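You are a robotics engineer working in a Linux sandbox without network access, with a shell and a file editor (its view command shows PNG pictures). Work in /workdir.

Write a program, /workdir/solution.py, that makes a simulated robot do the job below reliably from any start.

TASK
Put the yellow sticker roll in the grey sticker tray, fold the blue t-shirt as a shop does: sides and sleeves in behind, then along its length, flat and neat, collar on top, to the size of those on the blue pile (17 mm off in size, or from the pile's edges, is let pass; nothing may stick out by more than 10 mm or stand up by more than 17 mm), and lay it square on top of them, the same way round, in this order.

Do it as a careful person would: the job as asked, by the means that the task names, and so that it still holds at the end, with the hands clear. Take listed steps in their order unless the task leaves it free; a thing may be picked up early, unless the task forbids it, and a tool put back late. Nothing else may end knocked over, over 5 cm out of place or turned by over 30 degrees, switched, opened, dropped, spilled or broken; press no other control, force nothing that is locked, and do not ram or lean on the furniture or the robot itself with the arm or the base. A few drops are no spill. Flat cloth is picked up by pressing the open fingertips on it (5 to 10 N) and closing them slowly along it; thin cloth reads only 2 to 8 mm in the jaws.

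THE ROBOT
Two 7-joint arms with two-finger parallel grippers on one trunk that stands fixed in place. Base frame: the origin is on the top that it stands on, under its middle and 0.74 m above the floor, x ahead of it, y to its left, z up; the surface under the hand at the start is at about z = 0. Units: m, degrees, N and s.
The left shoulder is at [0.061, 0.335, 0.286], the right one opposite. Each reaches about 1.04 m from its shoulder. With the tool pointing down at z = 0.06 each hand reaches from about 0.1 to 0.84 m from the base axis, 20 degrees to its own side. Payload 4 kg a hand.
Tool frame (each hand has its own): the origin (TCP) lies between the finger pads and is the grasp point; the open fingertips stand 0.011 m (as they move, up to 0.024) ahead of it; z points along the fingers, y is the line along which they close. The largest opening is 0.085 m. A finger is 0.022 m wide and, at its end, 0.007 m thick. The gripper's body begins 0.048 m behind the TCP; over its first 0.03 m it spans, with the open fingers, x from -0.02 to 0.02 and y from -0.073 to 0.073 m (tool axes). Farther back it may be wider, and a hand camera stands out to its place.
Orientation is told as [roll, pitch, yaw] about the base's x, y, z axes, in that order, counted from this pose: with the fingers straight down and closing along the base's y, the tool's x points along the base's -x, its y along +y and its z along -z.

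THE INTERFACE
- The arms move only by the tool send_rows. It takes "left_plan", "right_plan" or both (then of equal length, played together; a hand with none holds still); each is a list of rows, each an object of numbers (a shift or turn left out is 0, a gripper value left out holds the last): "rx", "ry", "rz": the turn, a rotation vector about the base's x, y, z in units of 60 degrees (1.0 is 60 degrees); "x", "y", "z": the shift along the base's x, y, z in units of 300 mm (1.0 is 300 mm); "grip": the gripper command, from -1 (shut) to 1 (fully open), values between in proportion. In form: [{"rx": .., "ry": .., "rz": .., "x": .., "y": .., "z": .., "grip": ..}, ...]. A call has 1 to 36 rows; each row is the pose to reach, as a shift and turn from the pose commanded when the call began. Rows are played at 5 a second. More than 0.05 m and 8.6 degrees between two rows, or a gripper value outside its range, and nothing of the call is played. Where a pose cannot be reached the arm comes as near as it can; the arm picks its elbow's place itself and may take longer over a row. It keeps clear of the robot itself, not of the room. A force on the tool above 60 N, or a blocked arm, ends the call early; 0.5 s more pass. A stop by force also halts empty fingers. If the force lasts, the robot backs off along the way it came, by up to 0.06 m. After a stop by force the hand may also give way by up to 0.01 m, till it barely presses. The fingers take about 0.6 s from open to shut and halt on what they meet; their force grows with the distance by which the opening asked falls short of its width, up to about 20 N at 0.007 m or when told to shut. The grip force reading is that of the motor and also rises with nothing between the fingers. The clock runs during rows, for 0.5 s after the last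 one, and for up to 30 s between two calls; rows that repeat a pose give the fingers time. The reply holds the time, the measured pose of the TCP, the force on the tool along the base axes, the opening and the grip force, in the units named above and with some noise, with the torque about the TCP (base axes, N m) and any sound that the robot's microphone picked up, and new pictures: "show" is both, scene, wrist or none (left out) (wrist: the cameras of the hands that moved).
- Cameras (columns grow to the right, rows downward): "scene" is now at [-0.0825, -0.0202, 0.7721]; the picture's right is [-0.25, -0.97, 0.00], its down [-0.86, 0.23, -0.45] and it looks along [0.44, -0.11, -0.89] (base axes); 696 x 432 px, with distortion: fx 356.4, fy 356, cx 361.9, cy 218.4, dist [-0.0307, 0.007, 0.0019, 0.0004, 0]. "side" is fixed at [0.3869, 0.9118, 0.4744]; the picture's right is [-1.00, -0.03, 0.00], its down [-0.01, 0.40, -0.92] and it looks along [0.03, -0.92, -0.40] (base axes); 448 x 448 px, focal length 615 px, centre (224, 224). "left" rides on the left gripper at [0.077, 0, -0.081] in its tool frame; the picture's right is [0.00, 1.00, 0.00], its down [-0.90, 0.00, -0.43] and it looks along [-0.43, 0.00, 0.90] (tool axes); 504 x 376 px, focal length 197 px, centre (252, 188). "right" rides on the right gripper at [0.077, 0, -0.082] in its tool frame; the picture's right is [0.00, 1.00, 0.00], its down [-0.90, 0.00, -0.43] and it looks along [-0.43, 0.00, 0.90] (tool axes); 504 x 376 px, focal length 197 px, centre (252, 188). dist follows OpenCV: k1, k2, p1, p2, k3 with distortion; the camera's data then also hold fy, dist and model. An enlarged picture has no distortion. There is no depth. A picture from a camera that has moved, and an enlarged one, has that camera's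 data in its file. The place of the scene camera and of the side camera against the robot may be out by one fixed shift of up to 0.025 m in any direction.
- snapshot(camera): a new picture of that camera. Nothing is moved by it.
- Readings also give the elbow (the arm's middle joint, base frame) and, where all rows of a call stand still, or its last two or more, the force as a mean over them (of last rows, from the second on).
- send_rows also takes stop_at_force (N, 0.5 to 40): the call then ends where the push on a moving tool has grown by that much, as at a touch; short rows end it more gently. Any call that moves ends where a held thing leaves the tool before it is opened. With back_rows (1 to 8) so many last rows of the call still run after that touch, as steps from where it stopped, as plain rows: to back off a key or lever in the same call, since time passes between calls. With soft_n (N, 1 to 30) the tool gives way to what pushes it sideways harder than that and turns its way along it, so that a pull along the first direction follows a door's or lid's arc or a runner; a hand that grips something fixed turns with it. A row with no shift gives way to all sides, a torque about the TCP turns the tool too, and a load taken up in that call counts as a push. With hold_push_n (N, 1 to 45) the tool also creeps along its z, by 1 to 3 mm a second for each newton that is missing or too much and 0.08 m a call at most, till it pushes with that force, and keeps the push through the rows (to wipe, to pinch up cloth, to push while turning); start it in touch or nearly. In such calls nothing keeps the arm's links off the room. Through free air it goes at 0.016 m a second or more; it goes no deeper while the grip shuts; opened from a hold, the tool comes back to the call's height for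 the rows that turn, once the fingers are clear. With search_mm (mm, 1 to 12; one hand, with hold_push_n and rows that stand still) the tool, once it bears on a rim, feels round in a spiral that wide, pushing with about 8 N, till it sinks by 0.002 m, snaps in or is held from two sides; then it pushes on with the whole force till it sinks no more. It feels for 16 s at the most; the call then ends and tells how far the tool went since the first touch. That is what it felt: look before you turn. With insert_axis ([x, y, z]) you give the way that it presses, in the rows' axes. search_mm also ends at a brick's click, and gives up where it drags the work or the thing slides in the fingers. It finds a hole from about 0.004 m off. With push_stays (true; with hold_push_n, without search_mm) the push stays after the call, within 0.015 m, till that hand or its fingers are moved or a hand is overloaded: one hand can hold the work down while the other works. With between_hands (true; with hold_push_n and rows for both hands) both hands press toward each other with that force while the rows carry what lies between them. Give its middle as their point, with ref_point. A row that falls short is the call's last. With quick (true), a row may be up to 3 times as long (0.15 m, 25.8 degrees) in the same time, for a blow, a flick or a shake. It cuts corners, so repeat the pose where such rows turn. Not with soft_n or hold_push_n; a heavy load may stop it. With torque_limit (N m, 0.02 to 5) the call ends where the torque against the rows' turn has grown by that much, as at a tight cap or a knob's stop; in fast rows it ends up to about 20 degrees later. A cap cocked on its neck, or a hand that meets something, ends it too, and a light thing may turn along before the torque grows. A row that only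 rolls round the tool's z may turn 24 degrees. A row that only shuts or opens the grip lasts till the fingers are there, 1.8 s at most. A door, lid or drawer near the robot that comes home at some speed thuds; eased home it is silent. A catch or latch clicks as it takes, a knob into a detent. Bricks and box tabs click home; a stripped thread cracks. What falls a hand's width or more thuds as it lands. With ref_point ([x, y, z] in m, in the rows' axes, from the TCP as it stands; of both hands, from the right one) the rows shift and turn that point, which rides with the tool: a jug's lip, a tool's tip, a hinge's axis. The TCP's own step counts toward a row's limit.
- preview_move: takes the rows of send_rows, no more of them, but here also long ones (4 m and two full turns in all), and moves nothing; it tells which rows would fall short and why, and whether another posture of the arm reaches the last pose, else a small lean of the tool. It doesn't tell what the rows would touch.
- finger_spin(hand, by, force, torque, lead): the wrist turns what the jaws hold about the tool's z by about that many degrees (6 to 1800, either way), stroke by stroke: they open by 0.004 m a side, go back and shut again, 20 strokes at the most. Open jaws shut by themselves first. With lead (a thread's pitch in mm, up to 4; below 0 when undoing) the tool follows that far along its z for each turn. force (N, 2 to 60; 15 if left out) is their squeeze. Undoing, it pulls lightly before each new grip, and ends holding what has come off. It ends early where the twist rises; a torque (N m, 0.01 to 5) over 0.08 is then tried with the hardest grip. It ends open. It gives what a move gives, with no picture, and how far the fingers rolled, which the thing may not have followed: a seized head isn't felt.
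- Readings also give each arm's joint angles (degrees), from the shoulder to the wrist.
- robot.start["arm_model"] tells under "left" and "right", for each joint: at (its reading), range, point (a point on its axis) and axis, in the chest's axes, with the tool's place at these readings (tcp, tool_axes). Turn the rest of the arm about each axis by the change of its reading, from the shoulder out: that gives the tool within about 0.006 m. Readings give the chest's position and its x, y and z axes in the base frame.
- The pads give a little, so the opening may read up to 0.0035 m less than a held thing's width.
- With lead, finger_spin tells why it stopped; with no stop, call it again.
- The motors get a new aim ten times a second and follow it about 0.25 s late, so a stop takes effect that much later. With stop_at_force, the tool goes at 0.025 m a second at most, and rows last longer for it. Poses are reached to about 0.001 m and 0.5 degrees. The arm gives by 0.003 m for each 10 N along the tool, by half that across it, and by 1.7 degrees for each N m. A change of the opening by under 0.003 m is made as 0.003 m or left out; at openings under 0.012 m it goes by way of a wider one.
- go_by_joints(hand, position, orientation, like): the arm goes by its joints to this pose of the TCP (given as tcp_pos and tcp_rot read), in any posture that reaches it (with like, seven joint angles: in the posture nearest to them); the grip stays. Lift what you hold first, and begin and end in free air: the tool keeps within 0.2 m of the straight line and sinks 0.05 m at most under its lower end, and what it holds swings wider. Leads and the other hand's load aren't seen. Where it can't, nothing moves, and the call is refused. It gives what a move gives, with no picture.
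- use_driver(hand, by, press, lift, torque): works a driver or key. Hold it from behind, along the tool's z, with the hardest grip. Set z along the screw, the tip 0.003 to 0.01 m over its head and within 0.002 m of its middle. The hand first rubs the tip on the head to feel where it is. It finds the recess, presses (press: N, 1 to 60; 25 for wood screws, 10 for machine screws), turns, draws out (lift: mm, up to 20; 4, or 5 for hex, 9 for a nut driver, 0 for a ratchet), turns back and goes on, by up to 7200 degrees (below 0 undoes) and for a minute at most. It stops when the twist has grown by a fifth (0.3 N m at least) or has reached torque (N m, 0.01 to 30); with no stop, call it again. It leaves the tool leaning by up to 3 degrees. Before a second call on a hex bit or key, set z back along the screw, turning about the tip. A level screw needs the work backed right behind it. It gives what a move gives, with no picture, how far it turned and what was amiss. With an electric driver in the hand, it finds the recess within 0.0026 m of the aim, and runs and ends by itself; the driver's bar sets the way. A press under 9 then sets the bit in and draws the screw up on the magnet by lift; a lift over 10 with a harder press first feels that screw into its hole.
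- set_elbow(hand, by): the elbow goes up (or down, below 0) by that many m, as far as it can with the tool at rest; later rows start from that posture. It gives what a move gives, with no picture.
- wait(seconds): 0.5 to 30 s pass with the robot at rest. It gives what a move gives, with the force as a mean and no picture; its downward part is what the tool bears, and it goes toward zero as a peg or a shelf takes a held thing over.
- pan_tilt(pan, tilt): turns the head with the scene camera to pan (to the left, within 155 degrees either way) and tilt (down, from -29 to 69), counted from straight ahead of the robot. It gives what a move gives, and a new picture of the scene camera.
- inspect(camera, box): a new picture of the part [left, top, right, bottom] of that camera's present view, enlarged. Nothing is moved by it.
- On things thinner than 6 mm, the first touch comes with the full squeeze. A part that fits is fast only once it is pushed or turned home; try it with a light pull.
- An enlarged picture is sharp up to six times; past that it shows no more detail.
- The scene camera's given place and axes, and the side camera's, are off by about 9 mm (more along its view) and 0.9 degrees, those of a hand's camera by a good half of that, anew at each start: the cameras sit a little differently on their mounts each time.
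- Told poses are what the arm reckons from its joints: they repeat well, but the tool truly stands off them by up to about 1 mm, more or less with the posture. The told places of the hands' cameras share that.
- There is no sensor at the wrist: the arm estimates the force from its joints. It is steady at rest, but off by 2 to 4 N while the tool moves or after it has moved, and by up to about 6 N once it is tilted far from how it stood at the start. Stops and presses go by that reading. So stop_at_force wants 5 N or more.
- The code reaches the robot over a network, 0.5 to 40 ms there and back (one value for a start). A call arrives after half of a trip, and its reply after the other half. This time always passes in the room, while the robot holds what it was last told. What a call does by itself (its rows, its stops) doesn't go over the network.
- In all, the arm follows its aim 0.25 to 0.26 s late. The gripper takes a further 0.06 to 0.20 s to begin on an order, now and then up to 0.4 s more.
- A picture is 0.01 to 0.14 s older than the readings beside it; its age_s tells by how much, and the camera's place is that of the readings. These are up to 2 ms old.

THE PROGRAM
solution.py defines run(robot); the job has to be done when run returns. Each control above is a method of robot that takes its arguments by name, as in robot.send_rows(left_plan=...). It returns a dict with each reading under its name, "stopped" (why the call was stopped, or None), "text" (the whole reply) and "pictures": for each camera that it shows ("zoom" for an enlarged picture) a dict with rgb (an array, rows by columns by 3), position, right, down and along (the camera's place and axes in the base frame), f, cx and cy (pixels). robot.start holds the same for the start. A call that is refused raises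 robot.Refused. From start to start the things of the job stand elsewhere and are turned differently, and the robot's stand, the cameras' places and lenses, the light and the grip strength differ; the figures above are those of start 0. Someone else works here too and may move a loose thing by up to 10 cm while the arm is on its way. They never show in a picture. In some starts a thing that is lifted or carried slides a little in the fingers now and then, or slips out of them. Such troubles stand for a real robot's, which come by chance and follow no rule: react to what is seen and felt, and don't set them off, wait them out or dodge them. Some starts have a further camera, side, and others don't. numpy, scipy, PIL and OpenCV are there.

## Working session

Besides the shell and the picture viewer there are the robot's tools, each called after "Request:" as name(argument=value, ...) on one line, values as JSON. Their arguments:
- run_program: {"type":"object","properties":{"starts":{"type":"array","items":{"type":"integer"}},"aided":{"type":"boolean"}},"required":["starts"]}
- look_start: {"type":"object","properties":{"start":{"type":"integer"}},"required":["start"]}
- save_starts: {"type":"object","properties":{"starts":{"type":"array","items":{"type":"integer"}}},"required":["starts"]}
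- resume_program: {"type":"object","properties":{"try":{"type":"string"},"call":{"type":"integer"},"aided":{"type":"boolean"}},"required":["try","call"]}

Start 0 reads:
time: 0.0
left_tcp_pos: [0.5458, 0.4632, 0.2679]
left_tcp_rot: [0.0, 0.0, 0.0]
left_ft_force: [0.0, 0.0, 0.0]
left_torque: [0.0, 0.0, 0.0]
left_gripper_width: 0.0853
left_gripper_force: 0.0
left_joint angles: [11.7, 33.0, 47.3, 77.5, -24.0, 79.6, -144.8]
left_elbow: [0.29, 0.29, 0.6362]
right_tcp_pos: [0.4559, -0.0589, 0.2837]
right_tcp_rot: [0.0, 0.0, 0.0]
right_ft_force: [0.0, 0.0, 0.0]
right_torque: [0.0, 0.0, 0.0]
right_gripper_width: 0.0853
right_gripper_force: 0.1
right_joint angles: [24.8, 25.5, -14.9, 79.0, 6.5, 76.4, 140.2]
right_elbow: [0.2249, -0.26, 0.666]
chest position: [0.0001, 0.0001, 0.2859]
chest axes: [[1.0, 0.0, 0.0], [0.0, 1.0, 0.0], [0.0, 0.0, 1.0]]
head pan, tilt: [-14.6, 63.1]
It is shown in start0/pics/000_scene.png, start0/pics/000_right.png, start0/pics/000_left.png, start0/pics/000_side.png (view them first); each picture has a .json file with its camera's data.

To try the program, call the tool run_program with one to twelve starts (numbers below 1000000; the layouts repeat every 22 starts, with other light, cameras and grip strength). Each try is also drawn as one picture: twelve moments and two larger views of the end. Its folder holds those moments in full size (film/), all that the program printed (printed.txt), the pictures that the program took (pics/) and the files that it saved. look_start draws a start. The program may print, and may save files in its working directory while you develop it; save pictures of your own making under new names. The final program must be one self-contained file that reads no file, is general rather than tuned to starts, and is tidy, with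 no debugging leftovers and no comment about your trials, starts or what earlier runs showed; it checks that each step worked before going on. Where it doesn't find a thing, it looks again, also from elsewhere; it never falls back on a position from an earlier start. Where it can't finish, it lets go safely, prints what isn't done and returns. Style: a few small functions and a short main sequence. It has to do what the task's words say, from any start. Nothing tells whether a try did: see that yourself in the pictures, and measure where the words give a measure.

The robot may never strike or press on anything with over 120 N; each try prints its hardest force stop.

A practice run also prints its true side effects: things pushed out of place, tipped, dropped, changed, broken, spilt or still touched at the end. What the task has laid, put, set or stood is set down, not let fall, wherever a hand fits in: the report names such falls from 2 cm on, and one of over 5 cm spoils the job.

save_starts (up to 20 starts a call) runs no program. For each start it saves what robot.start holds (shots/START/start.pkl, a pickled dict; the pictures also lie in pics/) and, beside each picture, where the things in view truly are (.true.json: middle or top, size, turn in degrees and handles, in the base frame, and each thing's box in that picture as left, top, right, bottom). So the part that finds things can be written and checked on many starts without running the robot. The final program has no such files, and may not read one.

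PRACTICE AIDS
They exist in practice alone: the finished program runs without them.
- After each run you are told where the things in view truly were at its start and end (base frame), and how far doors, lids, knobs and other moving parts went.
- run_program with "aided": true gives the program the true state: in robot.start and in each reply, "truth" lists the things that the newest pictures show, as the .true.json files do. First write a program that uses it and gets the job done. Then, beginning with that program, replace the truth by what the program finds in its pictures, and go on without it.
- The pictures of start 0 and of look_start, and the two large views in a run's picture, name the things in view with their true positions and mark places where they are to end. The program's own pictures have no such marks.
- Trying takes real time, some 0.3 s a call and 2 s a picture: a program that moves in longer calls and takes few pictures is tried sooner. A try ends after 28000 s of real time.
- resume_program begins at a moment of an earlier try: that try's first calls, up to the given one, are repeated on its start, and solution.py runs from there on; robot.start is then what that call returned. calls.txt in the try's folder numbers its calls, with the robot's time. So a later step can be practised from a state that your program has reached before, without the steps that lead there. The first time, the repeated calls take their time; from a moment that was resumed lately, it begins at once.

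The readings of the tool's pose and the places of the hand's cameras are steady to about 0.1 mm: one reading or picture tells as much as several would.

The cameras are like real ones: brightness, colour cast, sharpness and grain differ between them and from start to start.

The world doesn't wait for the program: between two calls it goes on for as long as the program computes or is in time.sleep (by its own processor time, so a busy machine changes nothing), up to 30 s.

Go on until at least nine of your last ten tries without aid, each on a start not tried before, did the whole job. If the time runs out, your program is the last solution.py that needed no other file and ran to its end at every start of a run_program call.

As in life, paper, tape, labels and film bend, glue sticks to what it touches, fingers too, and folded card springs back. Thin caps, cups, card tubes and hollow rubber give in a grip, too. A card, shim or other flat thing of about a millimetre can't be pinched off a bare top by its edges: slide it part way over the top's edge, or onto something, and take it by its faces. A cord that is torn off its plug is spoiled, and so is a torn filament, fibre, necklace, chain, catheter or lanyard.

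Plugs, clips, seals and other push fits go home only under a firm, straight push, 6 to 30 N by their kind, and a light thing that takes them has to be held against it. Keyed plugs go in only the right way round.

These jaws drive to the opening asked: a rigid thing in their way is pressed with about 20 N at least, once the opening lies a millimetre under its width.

```bash
cd /workdir; ls -laR . | head -50; cat start0/pics/*.json; nproc; free -g; python3 -c "import cv2, scipy, numpy; print(cv2.__version__, scipy.__version__, numpy.__version__)"; pip list 2>/dev/null
```

```text
.:
total 16
drwxr-xr-x  4 agent agent 4096 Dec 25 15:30 .
drwxr-xr-x 22 root  root  4096 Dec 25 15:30 ..
drwxr-xr-x  2 agent agent 4096 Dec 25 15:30 pics
drwxr-xr-x  3 agent agent 4096 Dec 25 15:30 start0

./pics:
total 8
drwxr-xr-x 2 agent agent 4096 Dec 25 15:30 .
drwxr-xr-x 4 agent agent 4096 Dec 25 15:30 ..

./start0:
total 12
drwxr-xr-x 3 agent agent 4096 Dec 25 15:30 .
drwxr-xr-x 4 agent agent 4096 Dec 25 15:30 ..
drwxr-xr-x 2 agent agent 4096 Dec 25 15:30 pics

./start0/pics:
total 1204
drwxr-xr-x 2 agent agent   4096 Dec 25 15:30 .
drwxr-xr-x 3 agent agent   4096 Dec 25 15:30 ..
-rw-r--r-- 1 agent agent    195 Jan  1  1970 000_left.json
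-rw-r--r-- 1 agent agent 276995 Jan  1  1970 000_left.png
-rw-r--r-- 1 agent agent    196 Jan  1  1970 000_right.json
-rw-r--r-- 1 agent agent 280542 Jan  1  1970 000_right.png
-rw-r--r-- 1 agent agent    278 Jan  1  1970 000_scene.json
-rw-r--r-- 1 agent agent 405579 Jan  1  1970 000_scene.png
-rw-r--r-- 1 agent agent    199 Jan  1  1970 000_side.json
-rw-r--r-- 1 agent agent 233872 Jan  1  1970 000_side.png
{"position": [0.4684, 0.4638, 0.3491], "right": [0.0003, 1.0, 0.0011], "down": [0.9018, -0.0009, 0.4322], "along": [0.4322, 0.0009, -0.9018], "f": 196.9, "cx": 252.0, "cy": 188.0, "age_s": 0.014}{"position": [0.3799, -0.0595, 0.3645], "right": [0.0002, 1.0, 0.0016], "down": [0.9021, -0.0009, 0.4316], "along": [0.4316, 0.0014, -0.9021], "f": 196.9, "cx": 252.0, "cy": 188.0, "age_s": 0.043}{"position": [-0.0825, -0.0202, 0.7721], "right": [-0.2526, -0.9676, 0.0], "down": [-0.8631, 0.2254, -0.4519], "along": [0.4372, -0.1142, -0.8921], "f": 356.4, "cx": 361.9, "cy": 218.4, "fy": 356.0, "dist": [-0.0307, 0.007, 0.0019, 0.0004, 0], "model": "radial", "age_s": 0.031}{"position": [0.3869, 0.9118, 0.4744], "right": [-0.9995, -0.0308, 0.0], "down": [-0.0124, 0.4013, -0.9159], "along": [0.0282, -0.9154, -0.4015], "f": 615.4, "cx": 224.0, "cy": 224.0, "age_s": 0.089}2
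               total        used        free      shared  buff/cache   available
Mem:               3           0           3           0           0           3
Swap:              0           0           0
4.12.0 1.16.1 2.3.5
```

View /workdir/start0/pics/000_scene.png

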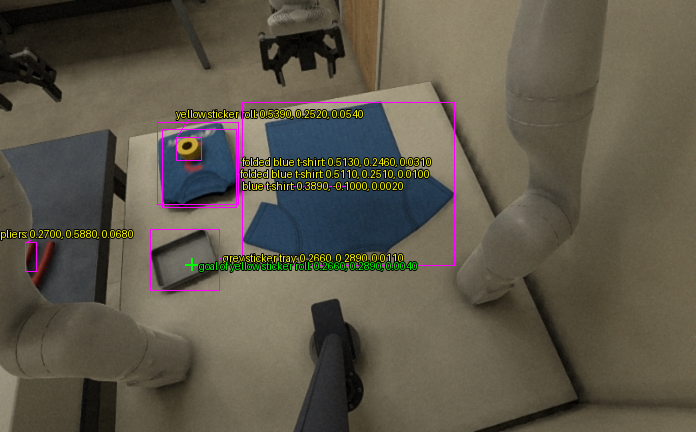

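View /workdir/start0/pics/000_right.png

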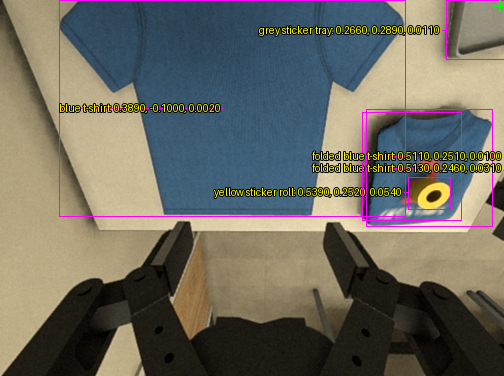

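View /workdir/start0/pics/000_left.png

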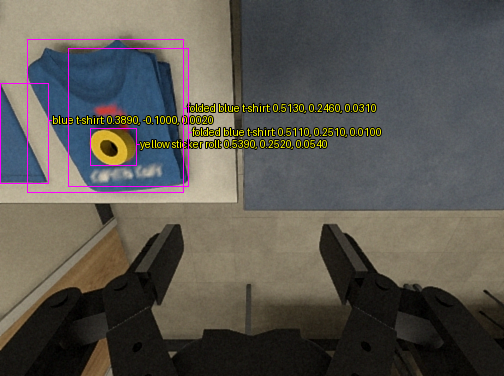

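View /workdir/start0/pics/000_side.png

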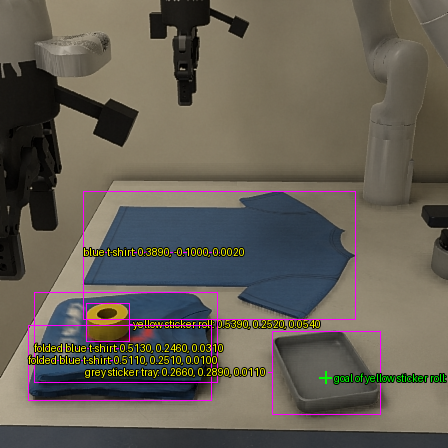

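Request:
save_starts(starts=[0,1,2,3,4,5,6,7,8,9,10,11])

```text
shots/0: start.pkl, pics/000_scene.true.json, pics/000_right.true.json, pics/000_left.true.json, pics/000_side.true.json
shots/1: start.pkl, pics/000_scene.true.json, pics/000_right.true.json, pics/000_left.true.json, pics/000_side.true.json
shots/2: start.pkl, pics/000_scene.true.json, pics/000_right.true.json, pics/000_left.true.json, pics/000_side.true.json
shots/3: start.pkl, pics/000_scene.true.json, pics/000_right.true.json, pics/000_left.true.json, pics/000_side.true.json
shots/4: start.pkl, pics/000_scene.true.json, pics/000_right.true.json, pics/000_left.true.json, pics/000_side.true.json
shots/5: start.pkl, pics/000_scene.true.json, pics/000_right.true.json, pics/000_left.true.json, pics/000_side.true.json
shots/6: start.pkl, pics/000_scene.true.json, pics/000_right.true.json, pics/000_left.true.json, pics/000_side.true.json
shots/7: start.pkl, pics/000_scene.true.json, pics/000_right.true.json, pics/000_left.true.json, pics/000_side.true.json
shots/8: start.pkl, pics/000_scene.true.json, pics/000_right.true.json, pics/000_left.true.json, pics/000_side.true.json
shots/9: start.pkl, pics/000_scene.true.json, pics/000_right.true.json, pics/000_left.true.json, pics/000_side.true.json
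shots/10: start.pkl, pics/000_scene.true.json, pics/000_right.true.json, pics/000_left.true.json, pics/000_side.true.json
shots/11: start.pkl, pics/000_scene.true.json, pics/000_right.true.json, pics/000_left.true.json, pics/000_side.true.json
```

Request:
look_start(start=1)

```text
time: 0.0
left_tcp_pos: [0.4639, 0.4392, 0.3198]
left_tcp_rot: [0.0, 0.1, 0.0]
left_ft_force: [0.0, 0.0, 0.0]
left_torque: [0.0, 0.0, 0.0]
left_gripper_width: 0.0851
left_gripper_force: 0.0
left_joint angles: [7.6, 16.1, 30.8, 87.0, -8.3, 79.2, -156.2]
left_elbow: [0.179, 0.32, 0.689]
right_tcp_pos: [0.3715, -0.0593, 0.3046]
right_tcp_rot: [0.0, 0.0, 0.0]
right_ft_force: [0.0, 0.0, 0.0]
right_torque: [0.0, 0.0, 0.0]
right_gripper_width: 0.0851
right_gripper_force: 0.2
right_joint angles: [33.3, 15.4, -9.9, 89.2, 2.7, 75.6, 136.4]
right_elbow: [0.155, -0.274, 0.6921]
chest position: [0.0001, 0.0, 0.2857]
chest axes: [[1.0, 0.0, 0.0], [0.0, 1.0, 0.0], [0.0, 0.0, 1.0]]
head pan, tilt: [-17.9, 56.5]
pictures: runs/002_start1/pics/000_scene.png, runs/002_start1/pics/000_right.png, runs/002_start1/pics/000_left.png, runs/002_start1/pics/000_side.png
```

```bash
cd /workdir; cat shots/0/pics/000_scene.true.json; echo; python3 -c "
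import pickle
s=pickle.load(open('shots/0/start.pkl','rb'))
for k,v in s.items():
    if k=='pictures':
        for c,p in v.items(): print(c,{a:(b.shape if a=='rgb' else b) for a,b in p.items()})
    else: print(k,repr(v))
"
python3 - <<'E'
import cv2,numpy as np
ims=[cv2.imread(f'/workdir/shots/{i}/pics/000_scene.png') for i in range(12)]
for k in range(2):
    rows=[np.hstack(ims[k*6+j*2:k*6+j*2+2]) for j in range(3)]
    cv2.imwrite(f'/workdir/pics/m{k}.png',np.vstack(rows))
E
```

```text
{"time_s": 0.0, "things": [{"name": "yellow sticker roll", "centre": [0.539, 0.252, 0.054], "size": [0.052, 0.052, 0.024], "yaw": 94.0, "tilt": 0, "foot_top_z": [0.042, 0.066], "box": [176, 137, 201, 160]}, {"name": "day tray", "top": [0.266, 0.289, 0.004], "size": [0.124, 0.094], "yaw": 103.0}, {"name": "blue t-shirt", "centre": [0.389, -0.1, 0.002], "corners": [[0.274, 0.152, 0.003], [0.274, -0.352, 0.003], [0.62, -0.266, 0.002], [0.62, 0.067, 0.002]], "top_z": 0.008, "own_corners": [[0.62, 0.067, 0.002], [0.62, -0.266, 0.002], [0.274, -0.352, 0.003], [0.274, 0.152, 0.003]], "lies_open": 1.0, "neck": [0.186, -0.1, 0.002], "box": [242, 102, 454, 265]}, {"name": "folded blue t-shirt", "centre": [0.513, 0.246, 0.031], "size": [0.189, 0.229, 0.021], "yaw": 95.0, "tilt": 0, "foot_top_z": [0.021, 0.042], "box": [157, 122, 238, 204]}, {"name": "folded blue t-shirt", "centre": [0.511, 0.251, 0.01], "size": [0.189, 0.229, 0.021], "yaw": 93.0, "tilt": 0, "foot_top_z": [-0.002, 0.022], "box": [162, 129, 236, 207]}, {"name": "pliers", "centre": [0.27, 0.588, 0.068], "size": [0.173, 0.04, 0.016], "yaw": 170.0, "tilt": 1, "foot_top_z": [0.058, 0.077], "handles": [[0.309, 0.573, 0.067]], "box": [25, 242, 36, 271]}, {"name": "grey sticker tray", "centre": [0.266, 0.289, 0.011], "size": [0.13, 0.1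, 0.022], "yaw": 103.0, "tilt": 0, "foot_top_z": [0.0, 0.022], "box": [150, 229, 219, 290]}]}
stopped None
text 'time: 0.0\nleft_tcp_pos: [0.5458, 0.4632, 0.2679]\nleft_tcp_rot: [0.0, 0.0, 0.0]\nleft_ft_force: [0.0, 0.0, 0.0]\nleft_torque: [0.0, 0.0, 0.0]\nleft_gripper_width: 0.0853\nleft_gripper_force: 0.0\nleft_joint angles: [11.7, 33.0, 47.3, 77.5, -24.0, 79.6, -144.8]\nleft_elbow: [0.29, 0.29, 0.6362]\nright_tcp_pos: [0.4559, -0.0589, 0.2837]\nright_tcp_rot: [0.0, 0.0, 0.0]\nright_ft_force: [0.0, 0.0, 0.0]\nright_torque: [0.0, 0.0, 0.0]\nright_gripper_width: 0.0853\nright_gripper_force: 0.1\nright_joint angles: [24.8, 25.5, -14.9, 79.0, 6.5, 76.4, 140.2]\nright_elbow: [0.2249, -0.26, 0.666]\nchest position: [0.0001, 0.0001, 0.2859]\nchest axes: [[1.0, 0.0, 0.0], [0.0, 1.0, 0.0], [0.0, 0.0, 1.0]]\nhead pan, tilt: [-14.6, 63.1]'
time 0.0
left_tcp_pos [0.5458, 0.4632, 0.2679]
left_tcp_rot [0.0, 0.0, 0.0]
left_ft_force [0.0, 0.0, 0.0]
left_torque [0.0, 0.0, 0.0]
left_gripper_width 0.0853
left_gripper_force 0.0
left_joint angles [11.7, 33.0, 47.3, 77.5, -24.0, 79.6, -144.8]
left_elbow [0.29, 0.29, 0.6362]
right_tcp_pos [0.4559, -0.0589, 0.2837]
right_tcp_rot [0.0, 0.0, 0.0]
right_ft_force [0.0, 0.0, 0.0]
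right_torque [0.0, 0.0, 0.0]
right_gripper_width 0.0853
right_gripper_force 0.1
right_joint angles [24.8, 25.5, -14.9, 79.0, 6.5, 76.4, 140.2]
right_elbow [0.2249, -0.26, 0.666]
chest position [0.0001, 0.0001, 0.2859]
chest axes [[1.0, 0.0, 0.0], [0.0, 1.0, 0.0], [0.0, 0.0, 1.0]]
head pan, tilt [-14.6, 63.1]
scene {'position': array([-0.0825, -0.0202,  0.7721]), 'right': array([-0.2526, -0.9676,  0.    ]), 'down': array([-0.8631,  0.2254, -0.4519]), 'along': array([ 0.4372, -0.1142, -0.8921]), 'f': 356.4, 'cx': 361.9, 'cy': 218.4, 'fy': 356.0, 'dist': array([-0.0307,  0.007 ,  0.0019,  0.0004,  0.    ]), 'model': 'radial', 'age_s': 0.031, 'rgb': (432, 696, 3)}
right {'position': array([ 0.3799, -0.0595,  0.3645]), 'right': array([2.0e-04, 1.0e+00, 1.6e-03]), 'down': array([ 9.021e-01, -9.000e-04,  4.316e-01]), 'along': array([ 0.4316,  0.0014, -0.9021]), 'f': 196.9, 'cx': 252.0, 'cy': 188.0, 'age_s': 0.043, 'rgb': (376, 504, 3)}
left {'position': array([0.4684, 0.4638, 0.3491]), 'right': array([3.0e-04, 1.0e+00, 1.1e-03]), 'down': array([ 9.018e-01, -9.000e-04,  4.322e-01]), 'along': array([ 4.322e-01,  9.000e-04, -9.018e-01]), 'f': 196.9, 'cx': 252.0, 'cy': 188.0, 'age_s': 0.014, 'rgb': (376, 504, 3)}
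side {'position': array([0.3869, 0.9118, 0.4744]), 'right': array([-0.9995, -0.0308,  0.    ]), 'down': array([-0.0124,  0.4013, -0.9159]), 'along': array([ 0.0282, -0.9154, -0.4015]), 'f': 615.4, 'cx': 224.0, 'cy': 224.0, 'age_s': 0.089, 'rgb': (448, 448, 3)}
arm_model {'left': {'at': [11.66, 32.97, 47.34, 77.55, -24.04, 79.64, -144.78], 'range': [[-175.0, 175.0], [-126.0, 126.0], [-175.0, 175.0], [2.0, 145.0], [-175.0, 175.0], [-117.0, 117.0], [-175.0, 175.0]], 'point': [[0.06, 0.33, -0.1283], [0.0611, 0.3353, 0.0], [0.1745, 0.3184, 0.1765], [0.2896, 0.2902, 0.3505], [0.4601, 0.4034, 0.3106], [0.5454, 0.4634, 0.2916], [0.5456, 0.4632, 0.1241]], 'axis': [[0.0, 0.0, -1.0], [0.2022, 0.9794, 0.0], [0.533, -0.11, 0.8389], [-0.4672, 0.7884, 0.4003], [0.8038, 0.5673, -0.1792], [-0.5768, 0.8169, -0.0006], [0.0009, -0.0002, -1.0]], 'slides': [False, False, False, False, False, False, False], 'tcp': [0.5457, 0.4632, -0.0179], 'tool_axes': [[-1.0, -0.0001, -0.0009], [-0.0001, 1.0, -0.0002], [0.0009, -0.0002, -1.0]]}, 'right': {'at': [24.76, 25.46, -14.91, 78.95, 6.54, 76.41, 140.19], 'range': [[-175.0, 175.0], [-126.0, 126.0], [-175.0, 175.0], [2.0, 145.0], [-175.0, 175.0], [-117.0, 117.0], [-175.0, 175.0]], 'point': [[0.06, -0.33, -0.1283], [0.0623, -0.3349, 0.0], [0.1471, -0.3028, 0.19], [0.2253, -0.2599, 0.3806], [0.377, -0.1252, 0.3324], [0.4559, -0.0592, 0.3075], [0.4559, -0.059, 0.1401]], 'axis': [[0.0, 0.0, 1.0], [-0.4188, 0.9081, 0.0], [-0.3904, -0.1801, -0.9029], [-0.6156, 0.7802, 0.1106], [-0.7467, -0.6224, 0.2348], [-0.6403, 0.7681, -0.0002], [-0.0003, 0.0, 1.0]], 'slides': [False, False, False, False, False, False, False], 'tcp': [0.4559, -0.059, -0.002], 'tool_axes': [[-1.0, -0.0001, -0.0003], [-0.0001, 1.0, 0.0], [0.0003, 0.0, -1.0]]}}
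```

View /workdir/pics/m0.png

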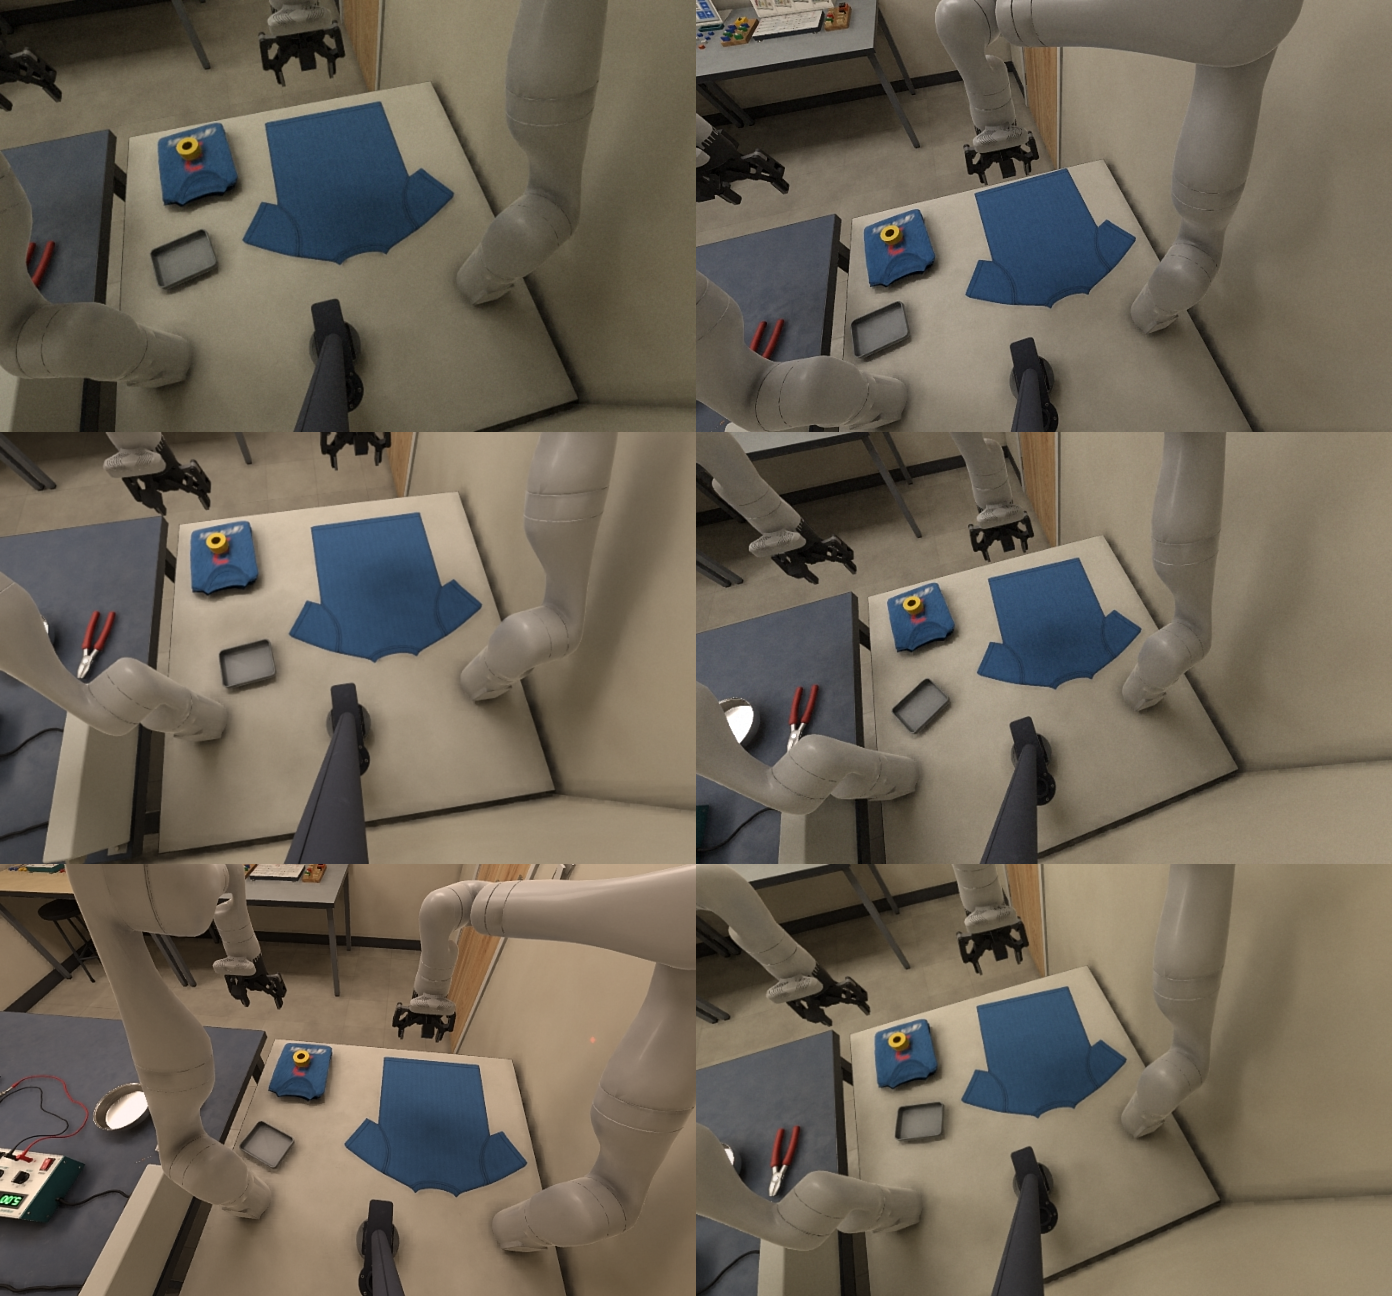

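View /workdir/pics/m1.png

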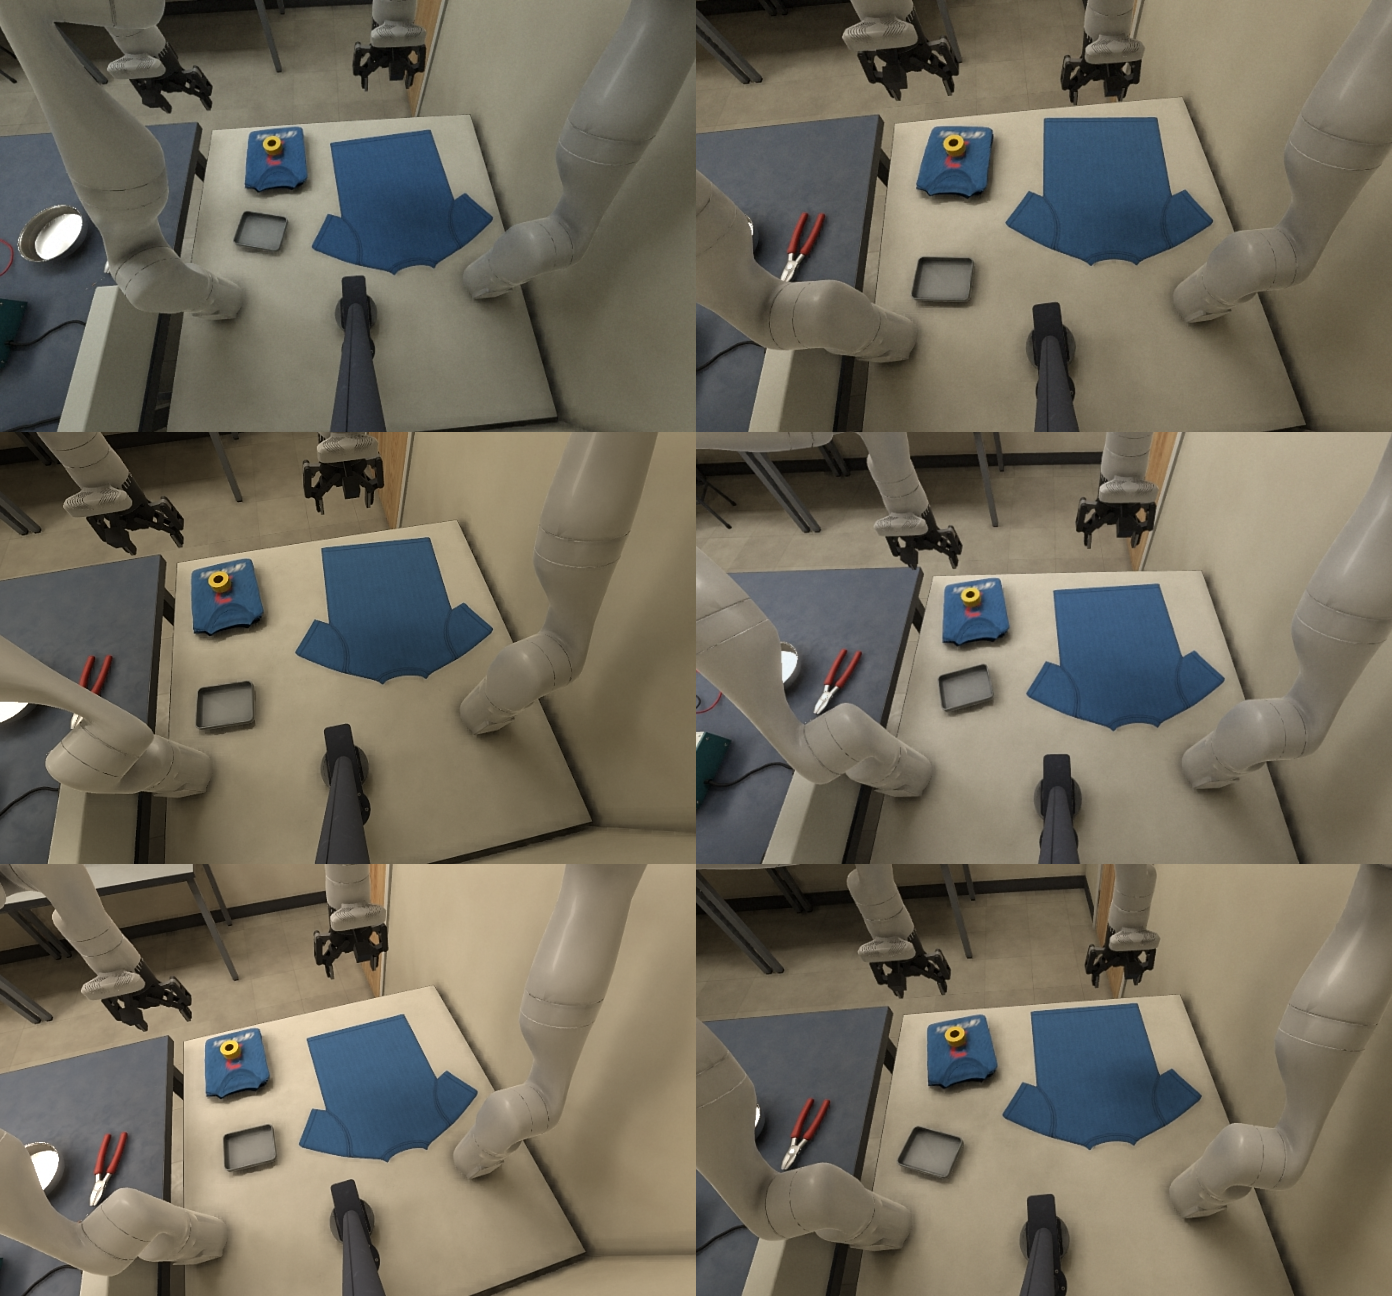

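```bash
cd /workdir; python3 - <<'E'
import json,pickle,numpy as np
for i in range(12):
    t=json.load(open(f'shots/{i}/pics/000_scene.true.json'))
    s=pickle.load(open(f'shots/{i}/start.pkl','rb'))
    print('---',i,s['left_tcp_pos'],s['right_tcp_pos'],s['head pan, tilt'],s['chest position'],list(s['pictures']))
    for th in t['things']:
        n=th['name']
        if n=='blue t-shirt':
            c=np.array(th['own_corners'])
            ax=np.array(th['neck'])[:2]-(c[0]+c[1])[:2]/2
            print(n,th['centre'],'hemw',np.linalg.norm(c[0]-c[1]).round(3),'span',np.linalg.norm(c[2]-c[3]).round(3),'len',np.linalg.norm(ax).round(3),'ang',np.degrees(np.arctan2(-ax[1],-ax[0])).round(1),th['neck'],th['top_z'])
        elif 'folded' in n or 'sticker' in n:
            print(n,th['centre'],th['size'],th['yaw'],th['foot_top_z'])
E
```

```text
--- 0 [0.5458, 0.4632, 0.2679] [0.4559, -0.0589, 0.2837] [-14.6, 63.1] [0.0001, 0.0001, 0.2859] ['scene', 'right', 'left', 'side']
yellow sticker roll [0.539, 0.252, 0.054] [0.052, 0.052, 0.024] 94.0 [0.042, 0.066]
blue t-shirt [0.389, -0.1, 0.002] hemw 0.333 span 0.504 len 0.434 ang 0.1 [0.186, -0.1, 0.002] 0.008
folded blue t-shirt [0.513, 0.246, 0.031] [0.189, 0.229, 0.021] 95.0 [0.021, 0.042]
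folded blue t-shirt [0.511, 0.251, 0.01] [0.189, 0.229, 0.021] 93.0 [-0.002, 0.022]
grey sticker tray [0.266, 0.289, 0.011] [0.13, 0.1, 0.022] 103.0 [0.0, 0.022]
--- 1 [0.4639, 0.4392, 0.3198] [0.3715, -0.0593, 0.3046] [-17.9, 56.5] [0.0001, 0.0, 0.2857] ['scene', 'right', 'left', 'side']
yellow sticker roll [0.475, 0.289, 0.054] [0.052, 0.052, 0.024] 96.0 [0.042, 0.066]
blue t-shirt [0.372, -0.134, 0.002] hemw 0.332 span 0.504 len 0.434 ang 2.5 [0.169, -0.143, 0.002] 0.008
folded blue t-shirt [0.449, 0.281, 0.031] [0.189, 0.229, 0.021] 98.0 [0.021, 0.042]
folded blue t-shirt [0.447, 0.285, 0.01] [0.189, 0.229, 0.021] 95.0 [-0.002, 0.022]
grey sticker tray [0.227, 0.338, 0.011] [0.13, 0.1, 0.022] 99.0 [0.0, 0.022]
--- 2 [0.466, 0.2794, 0.2517] [0.5345, -0.0965, 0.2529] [-7.7, 68.8] [0.0001, 0.0002, 0.2858] ['scene', 'right', 'left', 'side']
yellow sticker roll [0.531, 0.292, 0.054] [0.052, 0.052, 0.024] 93.0 [0.042, 0.066]
blue t-shirt [0.363, -0.133, 0.002] hemw 0.333 span 0.505 len 0.435 ang 1.1 [0.16, -0.137, 0.002] 0.01
folded blue t-shirt [0.505, 0.285, 0.031] [0.189, 0.229, 0.021] 94.0 [0.021, 0.042]
folded blue t-shirt [0.503, 0.292, 0.01] [0.189, 0.229, 0.021] 91.0 [-0.002, 0.022]
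grey sticker tray [0.185, 0.23, 0.011] [0.13, 0.1, 0.022] 97.0 [0.0, 0.022]
--- 3 [0.5355, 0.3325, 0.24] [0.4512, -0.0892, 0.2458] [-18.9, 64.0] [-0.0001, -0.0001, 0.2858] ['scene', 'right', 'left', 'side']
yellow sticker roll [0.532, 0.219, 0.054] [0.052, 0.052, 0.024] 94.0 [0.042, 0.066]
blue t-shirt [0.362, -0.177, 0.002] hemw 0.333 span 0.505 len 0.434 ang -2.7 [0.159, -0.167, 0.002] 0.01
folded blue t-shirt [0.506, 0.212, 0.031] [0.189, 0.229, 0.021] 95.0 [0.021, 0.042]
folded blue t-shirt [0.504, 0.217, 0.01] [0.189, 0.229, 0.021] 93.0 [-0.002, 0.022]
grey sticker tray [0.222, 0.251, 0.011] [0.13, 0.1, 0.022] 120.0 [0.0, 0.022]
--- 4 [0.5083, 0.3668, 0.2681] [0.4555, -0.0631, 0.2456] [6.7, 55.9] [-0.0001, 0.0001, 0.2858] ['scene', 'right', 'left', 'side']
yellow sticker roll [0.495, 0.292, 0.054] [0.052, 0.052, 0.024] 88.0 [0.042, 0.066]
blue t-shirt [0.342, -0.145, 0.002] hemw 0.333 span 0.504 len 0.435 ang 0.1 [0.139, -0.145, 0.002] 0.008
folded blue t-shirt [0.469, 0.288, 0.031] [0.189, 0.229, 0.021] 89.0 [0.021, 0.042]
folded blue t-shirt [0.47, 0.298, 0.01] [0.189, 0.229, 0.021] 87.0 [-0.002, 0.022]
grey sticker tray [0.207, 0.333, 0.011] [0.13, 0.1, 0.022] 68.0 [0.0, 0.022]
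--- 5 [0.5044, 0.2962, 0.2329] [0.4498, -0.0917, 0.3056] [-21.3, 65.6] [-0.0001, -0.0002, 0.2859] ['scene', 'right', 'left', 'side']
yellow sticker roll [0.53, 0.257, 0.054] [0.052, 0.052, 0.024] 87.0 [0.042, 0.066]
blue t-shirt [0.377, -0.14, 0.002] hemw 0.332 span 0.505 len 0.434 ang -5.2 [0.175, -0.122, 0.002] 0.008
folded blue t-shirt [0.504, 0.253, 0.031] [0.189, 0.229, 0.021] 88.0 [0.021, 0.042]
folded blue t-shirt [0.506, 0.264, 0.01] [0.189, 0.229, 0.021] 86.0 [-0.002, 0.022]
grey sticker tray [0.271, 0.249, 0.011] [0.13, 0.1, 0.022] 77.0 [0.0, 0.022]
--- 6 [0.46, 0.353, 0.2595] [0.4485, -0.1035, 0.2988] [-4.8, 66.0] [-0.0, -0.0001, 0.2857] ['scene', 'right', 'left', 'side']
yellow sticker roll [0.493, 0.213, 0.054] [0.052, 0.052, 0.024] 91.0 [0.042, 0.066]
blue t-shirt [0.313, -0.14, 0.002] hemw 0.332 span 0.504 len 0.434 ang 5.2 [0.111, -0.159, 0.002] 0.008
folded blue t-shirt [0.467, 0.208, 0.031] [0.189, 0.229, 0.021] 92.0 [0.021, 0.042]
folded blue t-shirt [0.468, 0.216, 0.01] [0.189, 0.229, 0.021] 89.0 [-0.002, 0.022]
grey sticker tray [0.238, 0.244, 0.011] [0.13, 0.1, 0.022] 76.0 [0.0, 0.022]
--- 7 [0.4252, 0.1752, 0.3286] [0.4356, -0.1485, 0.2647] [-6.8, 63.9] [-0.0001, 0.0003, 0.2857] ['scene', 'right', 'left', 'side']
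yellow sticker roll [0.52, 0.192, 0.054] [0.052, 0.052, 0.024] 79.0 [0.042, 0.066]
blue t-shirt [0.38, -0.191, 0.002] hemw 0.333 span 0.504 len 0.435 ang -6.4 [0.178, -0.169, 0.002] 0.008
folded blue t-shirt [0.493, 0.193, 0.031] [0.189, 0.229, 0.021] 80.0 [0.021, 0.042]
folded blue t-shirt [0.496, 0.205, 0.01] [0.189, 0.229, 0.021] 77.0 [-0.002, 0.022]
grey sticker tray [0.176, 0.225, 0.011] [0.13, 0.1, 0.022] 82.0 [0.0, 0.022]
--- 8 [0.46, 0.2893, 0.2691] [0.4502, -0.0939, 0.3065] [-11.9, 64.3] [0.0, -0.0002, 0.2858] ['scene', 'right', 'left', 'side']
yellow sticker roll [0.523, 0.24, 0.054] [0.052, 0.052, 0.024] 93.0 [0.042, 0.066]
blue t-shirt [0.389, -0.192, 0.002] hemw 0.333 span 0.504 len 0.434 ang -3.8 [0.187, -0.179, 0.002] 0.008
folded blue t-shirt [0.497, 0.234, 0.031] [0.189, 0.229, 0.021] 94.0 [0.021, 0.042]
folded blue t-shirt [0.496, 0.24, 0.01] [0.189, 0.229, 0.021] 91.0 [-0.002, 0.022]
grey sticker tray [0.195, 0.248, 0.011] [0.13, 0.1, 0.022] 87.0 [0.0, 0.022]
--- 9 [0.4723, 0.2685, 0.2424] [0.4436, -0.1205, 0.3192] [-0.9, 59.4] [0.0001, 0.0002, 0.2859] ['scene', 'right', 'left', 'side']
yellow sticker roll [0.529, 0.233, 0.054] [0.052, 0.052, 0.024] 97.0 [0.042, 0.066]
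blue t-shirt [0.369, -0.179, 0.002] hemw 0.332 span 0.505 len 0.435 ang 3.0 [0.166, -0.19, 0.002] 0.008
folded blue t-shirt [0.504, 0.225, 0.031] [0.189, 0.229, 0.021] 99.0 [0.021, 0.042]
folded blue t-shirt [0.502, 0.228, 0.01] [0.189, 0.229, 0.021] 96.0 [-0.002, 0.022]
grey sticker tray [0.268, 0.227, 0.011] [0.13, 0.1, 0.022] 106.0 [0.0, 0.022]
--- 10 [0.466, 0.2798, 0.2867] [0.4398, -0.1323, 0.3392] [-15.8, 59.2] [-0.0002, 0.0, 0.2858] ['scene', 'right', 'left', 'side']
yellow sticker roll [0.542, 0.221, 0.054] [0.052, 0.052, 0.024] 88.0 [0.042, 0.066]
blue t-shirt [0.331, -0.171, 0.002] hemw 0.333 span 0.505 len 0.435 ang 1.1 [0.128, -0.175, 0.002] 0.008
folded blue t-shirt [0.516, 0.216, 0.031] [0.189, 0.229, 0.021] 90.0 [0.021, 0.042]
folded blue t-shirt [0.517, 0.226, 0.01] [0.189, 0.229, 0.021] 87.0 [-0.002, 0.022]
grey sticker tray [0.245, 0.208, 0.011] [0.13, 0.1, 0.022] 88.0 [0.0, 0.022]
--- 11 [0.4959, 0.2224, 0.2511] [0.5015, -0.2096, 0.2342] [-4.6, 60.3] [0.0001, -0.0001, 0.286] ['scene', 'right', 'left', 'side']
yellow sticker roll [0.522, 0.201, 0.054] [0.052, 0.052, 0.024] 97.0 [0.042, 0.066]
blue t-shirt [0.406, -0.174, 0.002] hemw 0.333 span 0.504 len 0.435 ang 0.3 [0.203, -0.175, 0.002] 0.008
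folded blue t-shirt [0.497, 0.193, 0.031] [0.189, 0.229, 0.021] 98.0 [0.021, 0.042]
folded blue t-shirt [0.495, 0.196, 0.01] [0.189, 0.229, 0.021] 95.0 [-0.002, 0.022]
grey sticker tray [0.216, 0.253, 0.011] [0.13, 0.1, 0.022] 69.0 [0.0, 0.022]
```

View /workdir/runs/002_start1/pics/000_side.png

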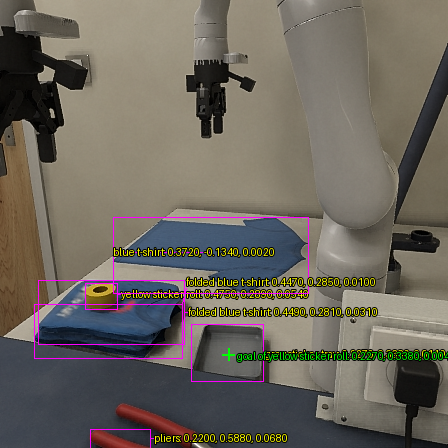

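```bash
mkdir -p /workdir/dev; cd /workdir/dev; cat > lib.py <<'E'
import time, pickle, json
import numpy as np, cv2
from scipy.spatial.transform import Rotation as Rot, Slerp

HANDS = ("left", "right")
DOWN = Rot.from_euler("y", 180, degrees=True)

def rpy(r=0, p=0, y=0):
    return Rot.from_euler("xyz", [r, p, y], degrees=True)

def grip_of(w):
    return float(np.clip(w / 0.085 * 2 - 1, -1, 1))

class Arms:
    def __init__(s, robot):
        s.robot = robot
        s.last = robot.start
        s.pos, s.rot, s.w = {}, {}, {}
        s.sync()
        for h in HANDS:
            s.w[h] = s.last[h + "_gripper_width"]
    def sync(s, hands=HANDS):
        for h in hands:
            s.pos[h] = np.array(s.last[h + "_tcp_pos"], float)
            s.rot[h] = rpy(*s.last[h + "_tcp_rot"])
    def rows(s, h, poses):
        out = []
        for p, r, w in poses:
            d = (np.array(p) - s.pos[h]) / 0.3
            v = (r * s.rot[h].inv()).as_rotvec(degrees=True) / 60
            row = dict(zip(("x", "y", "z", "rx", "ry", "rz"), map(float, [*d, *v])))
            if w is not None:
                row["grip"] = grip_of(w)
            out.append(row)
        return out
    def play(s, plans, **kw):
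        n = len(next(iter(plans.values())))
        for i in range(0, n, 36):
            part = {h: p[i:i + 36] for h, p in plans.items()}
            t = time.time()
            s.last = s.robot.send_rows(**{h + "_plan": s.rows(h, p) for h, p in part.items()}, **kw)
            for h, p in part.items():
                s.pos[h], s.rot[h] = np.array(p[-1][0], float), p[-1][1]
                if p[-1][2] is not None: s.w[h] = p[-1][2]
            err = max(np.linalg.norm(s.pos[h] - s.last[h + "_tcp_pos"]) for h in part)
            if s.last["stopped"] or "hold_push_n" in kw or err > 0.008:
                if s.last["stopped"] or "hold_push_n" not in kw: print("  STOP", s.last["stopped"], round(err, 4), s.last["text"][:200].replace("\n", " | "))
                s.sync(part)
                if s.last["stopped"]:
                    break
        return s.last
    def go(s, step=0.04, turn=8, n=1, kw={}, **goals):
        """goals: hand=(pos, rot, width); None keeps."""
        G = {}
        for h, g in goals.items():
            p, r, w = (list(g) + [None, None])[:3]
            p = s.pos[h] if p is None else np.array(p, float)
            r = s.rot[h] if r is None else r
            G[h] = p, r, w
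            n = max(n, int(np.ceil(np.linalg.norm(p - s.pos[h]) / step)), int(np.ceil(np.degrees((r * s.rot[h].inv()).magnitude()) / turn)))
        plans = {}
        for h, (p, r, w) in G.items():
            v = (r * s.rot[h].inv()).as_rotvec()
            plans[h] = [(s.pos[h] + (p - s.pos[h]) * t, Rot.from_rotvec(v * t) * s.rot[h], None if w is None else s.w[h] + (w - s.w[h]) * t) for t in np.arange(1, n + 1) / n]
        return s.play(plans, **kw)
    def say(s, tag=""):
        L = s.last
        print(tag, "t=%.1f" % L["time"], *["%s p=%s r=%s F=%s w=%.4f g=%.1f" % (h[0], L[h + "_tcp_pos"], L[h + "_tcp_rot"], L[h + "_ft_force"], L[h + "_gripper_width"], L[h + "_gripper_force"]) for h in HANDS], sep="\n    " if False else " | ")

def thing(reply, name):
    return [t for t in reply["truth"] if t["name"] == name] if isinstance(reply["truth"], list) else [t for t in reply["truth"]["things"] if t["name"] == name]

def save(pic, name):
    cv2.imwrite(name + ".png", pic["rgb"][..., ::-1])
    json.dump({k: (v.tolist() if hasattr(v, "tolist") else v) for k, v in pic.items() if k != "rgb"}, open(name + ".json", "w"))
E
cat > e1.py <<'E'
def run(robot):
    A = Arms(robot)
    print(robot.start["truth"])
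    T0=time.time()
    robot.inspect(camera="scene", box=[140,105,260,220])
    robot.inspect(camera="side", box=[10,270,230,420])
    robot.inspect(camera="scene", box=[235,90,465,280])
    sh = thing(robot.start, "blue t-shirt")[0]
    c = np.array(sh["own_corners"])
    print("pics", time.time()-T0)
    # pinch left hem corner with the left hand
    p = c[0] + [-0.02, -0.005, 0]
    A.go(right=([0.35,-0.25,0.28],), left=([p[0],p[1],0.15], rpy(), 0.04)); A.say(); print(time.time()-T0)
    A.go(left=([p[0],p[1],0.035],)); A.say(); print(time.time()-T0)
    A.go(left=([p[0],p[1],0.010],), step=0.003, kw=dict(stop_at_force=6)); A.say(); print(A.last["text"], time.time()-T0)
    robot.snapshot(camera="left")
    A.go(left=(None,None,0.0), n=10, kw=dict(hold_push_n=7)); A.say(); print(A.last["text"], time.time()-T0)
    robot.snapshot(camera="left")
    q = A.pos["left"].copy()
    A.go(left=(q+[0,-0.02,0.05],), step=0.01); A.say(); print(time.time()-T0)
    robot.snapshot(camera="left"); r=robot.snapshot(camera="side"); print(thing(r,"blue t-shirt"))
    A.go(left=(q+[0,-0.07,0.065],), step=0.01); A.say(); print(time.time()-T0)
    robot.snapshot(camera="left"); r=robot.snapshot(camera="side"); print(thing(r,"blue t-shirt"))
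    A.go(left=(q+[0,-0.135,0.012],), step=0.01); A.say(); print(time.time()-T0)
    robot.snapshot(camera="left"); r=robot.snapshot(camera="side"); print(thing(r,"blue t-shirt"))
    A.go(left=(None,None,0.04), n=4); A.say()
    A.go(left=(q+[0,-0.135,0.15],), step=0.02); A.say(); print(time.time()-T0)
    robot.snapshot(camera="left"); r=robot.snapshot(camera="side"); print(thing(r,"blue t-shirt"))
E
cat > mk.sh <<'E'
#!/bin/bash
cd /workdir/dev; cat "$@" > /workdir/solution.py; python3 -m py_compile /workdir/solution.py && echo ok; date
E
chmod +x mk.sh; ./mk.sh lib.py e1.py
```

```text
ok
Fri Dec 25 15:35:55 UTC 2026
```

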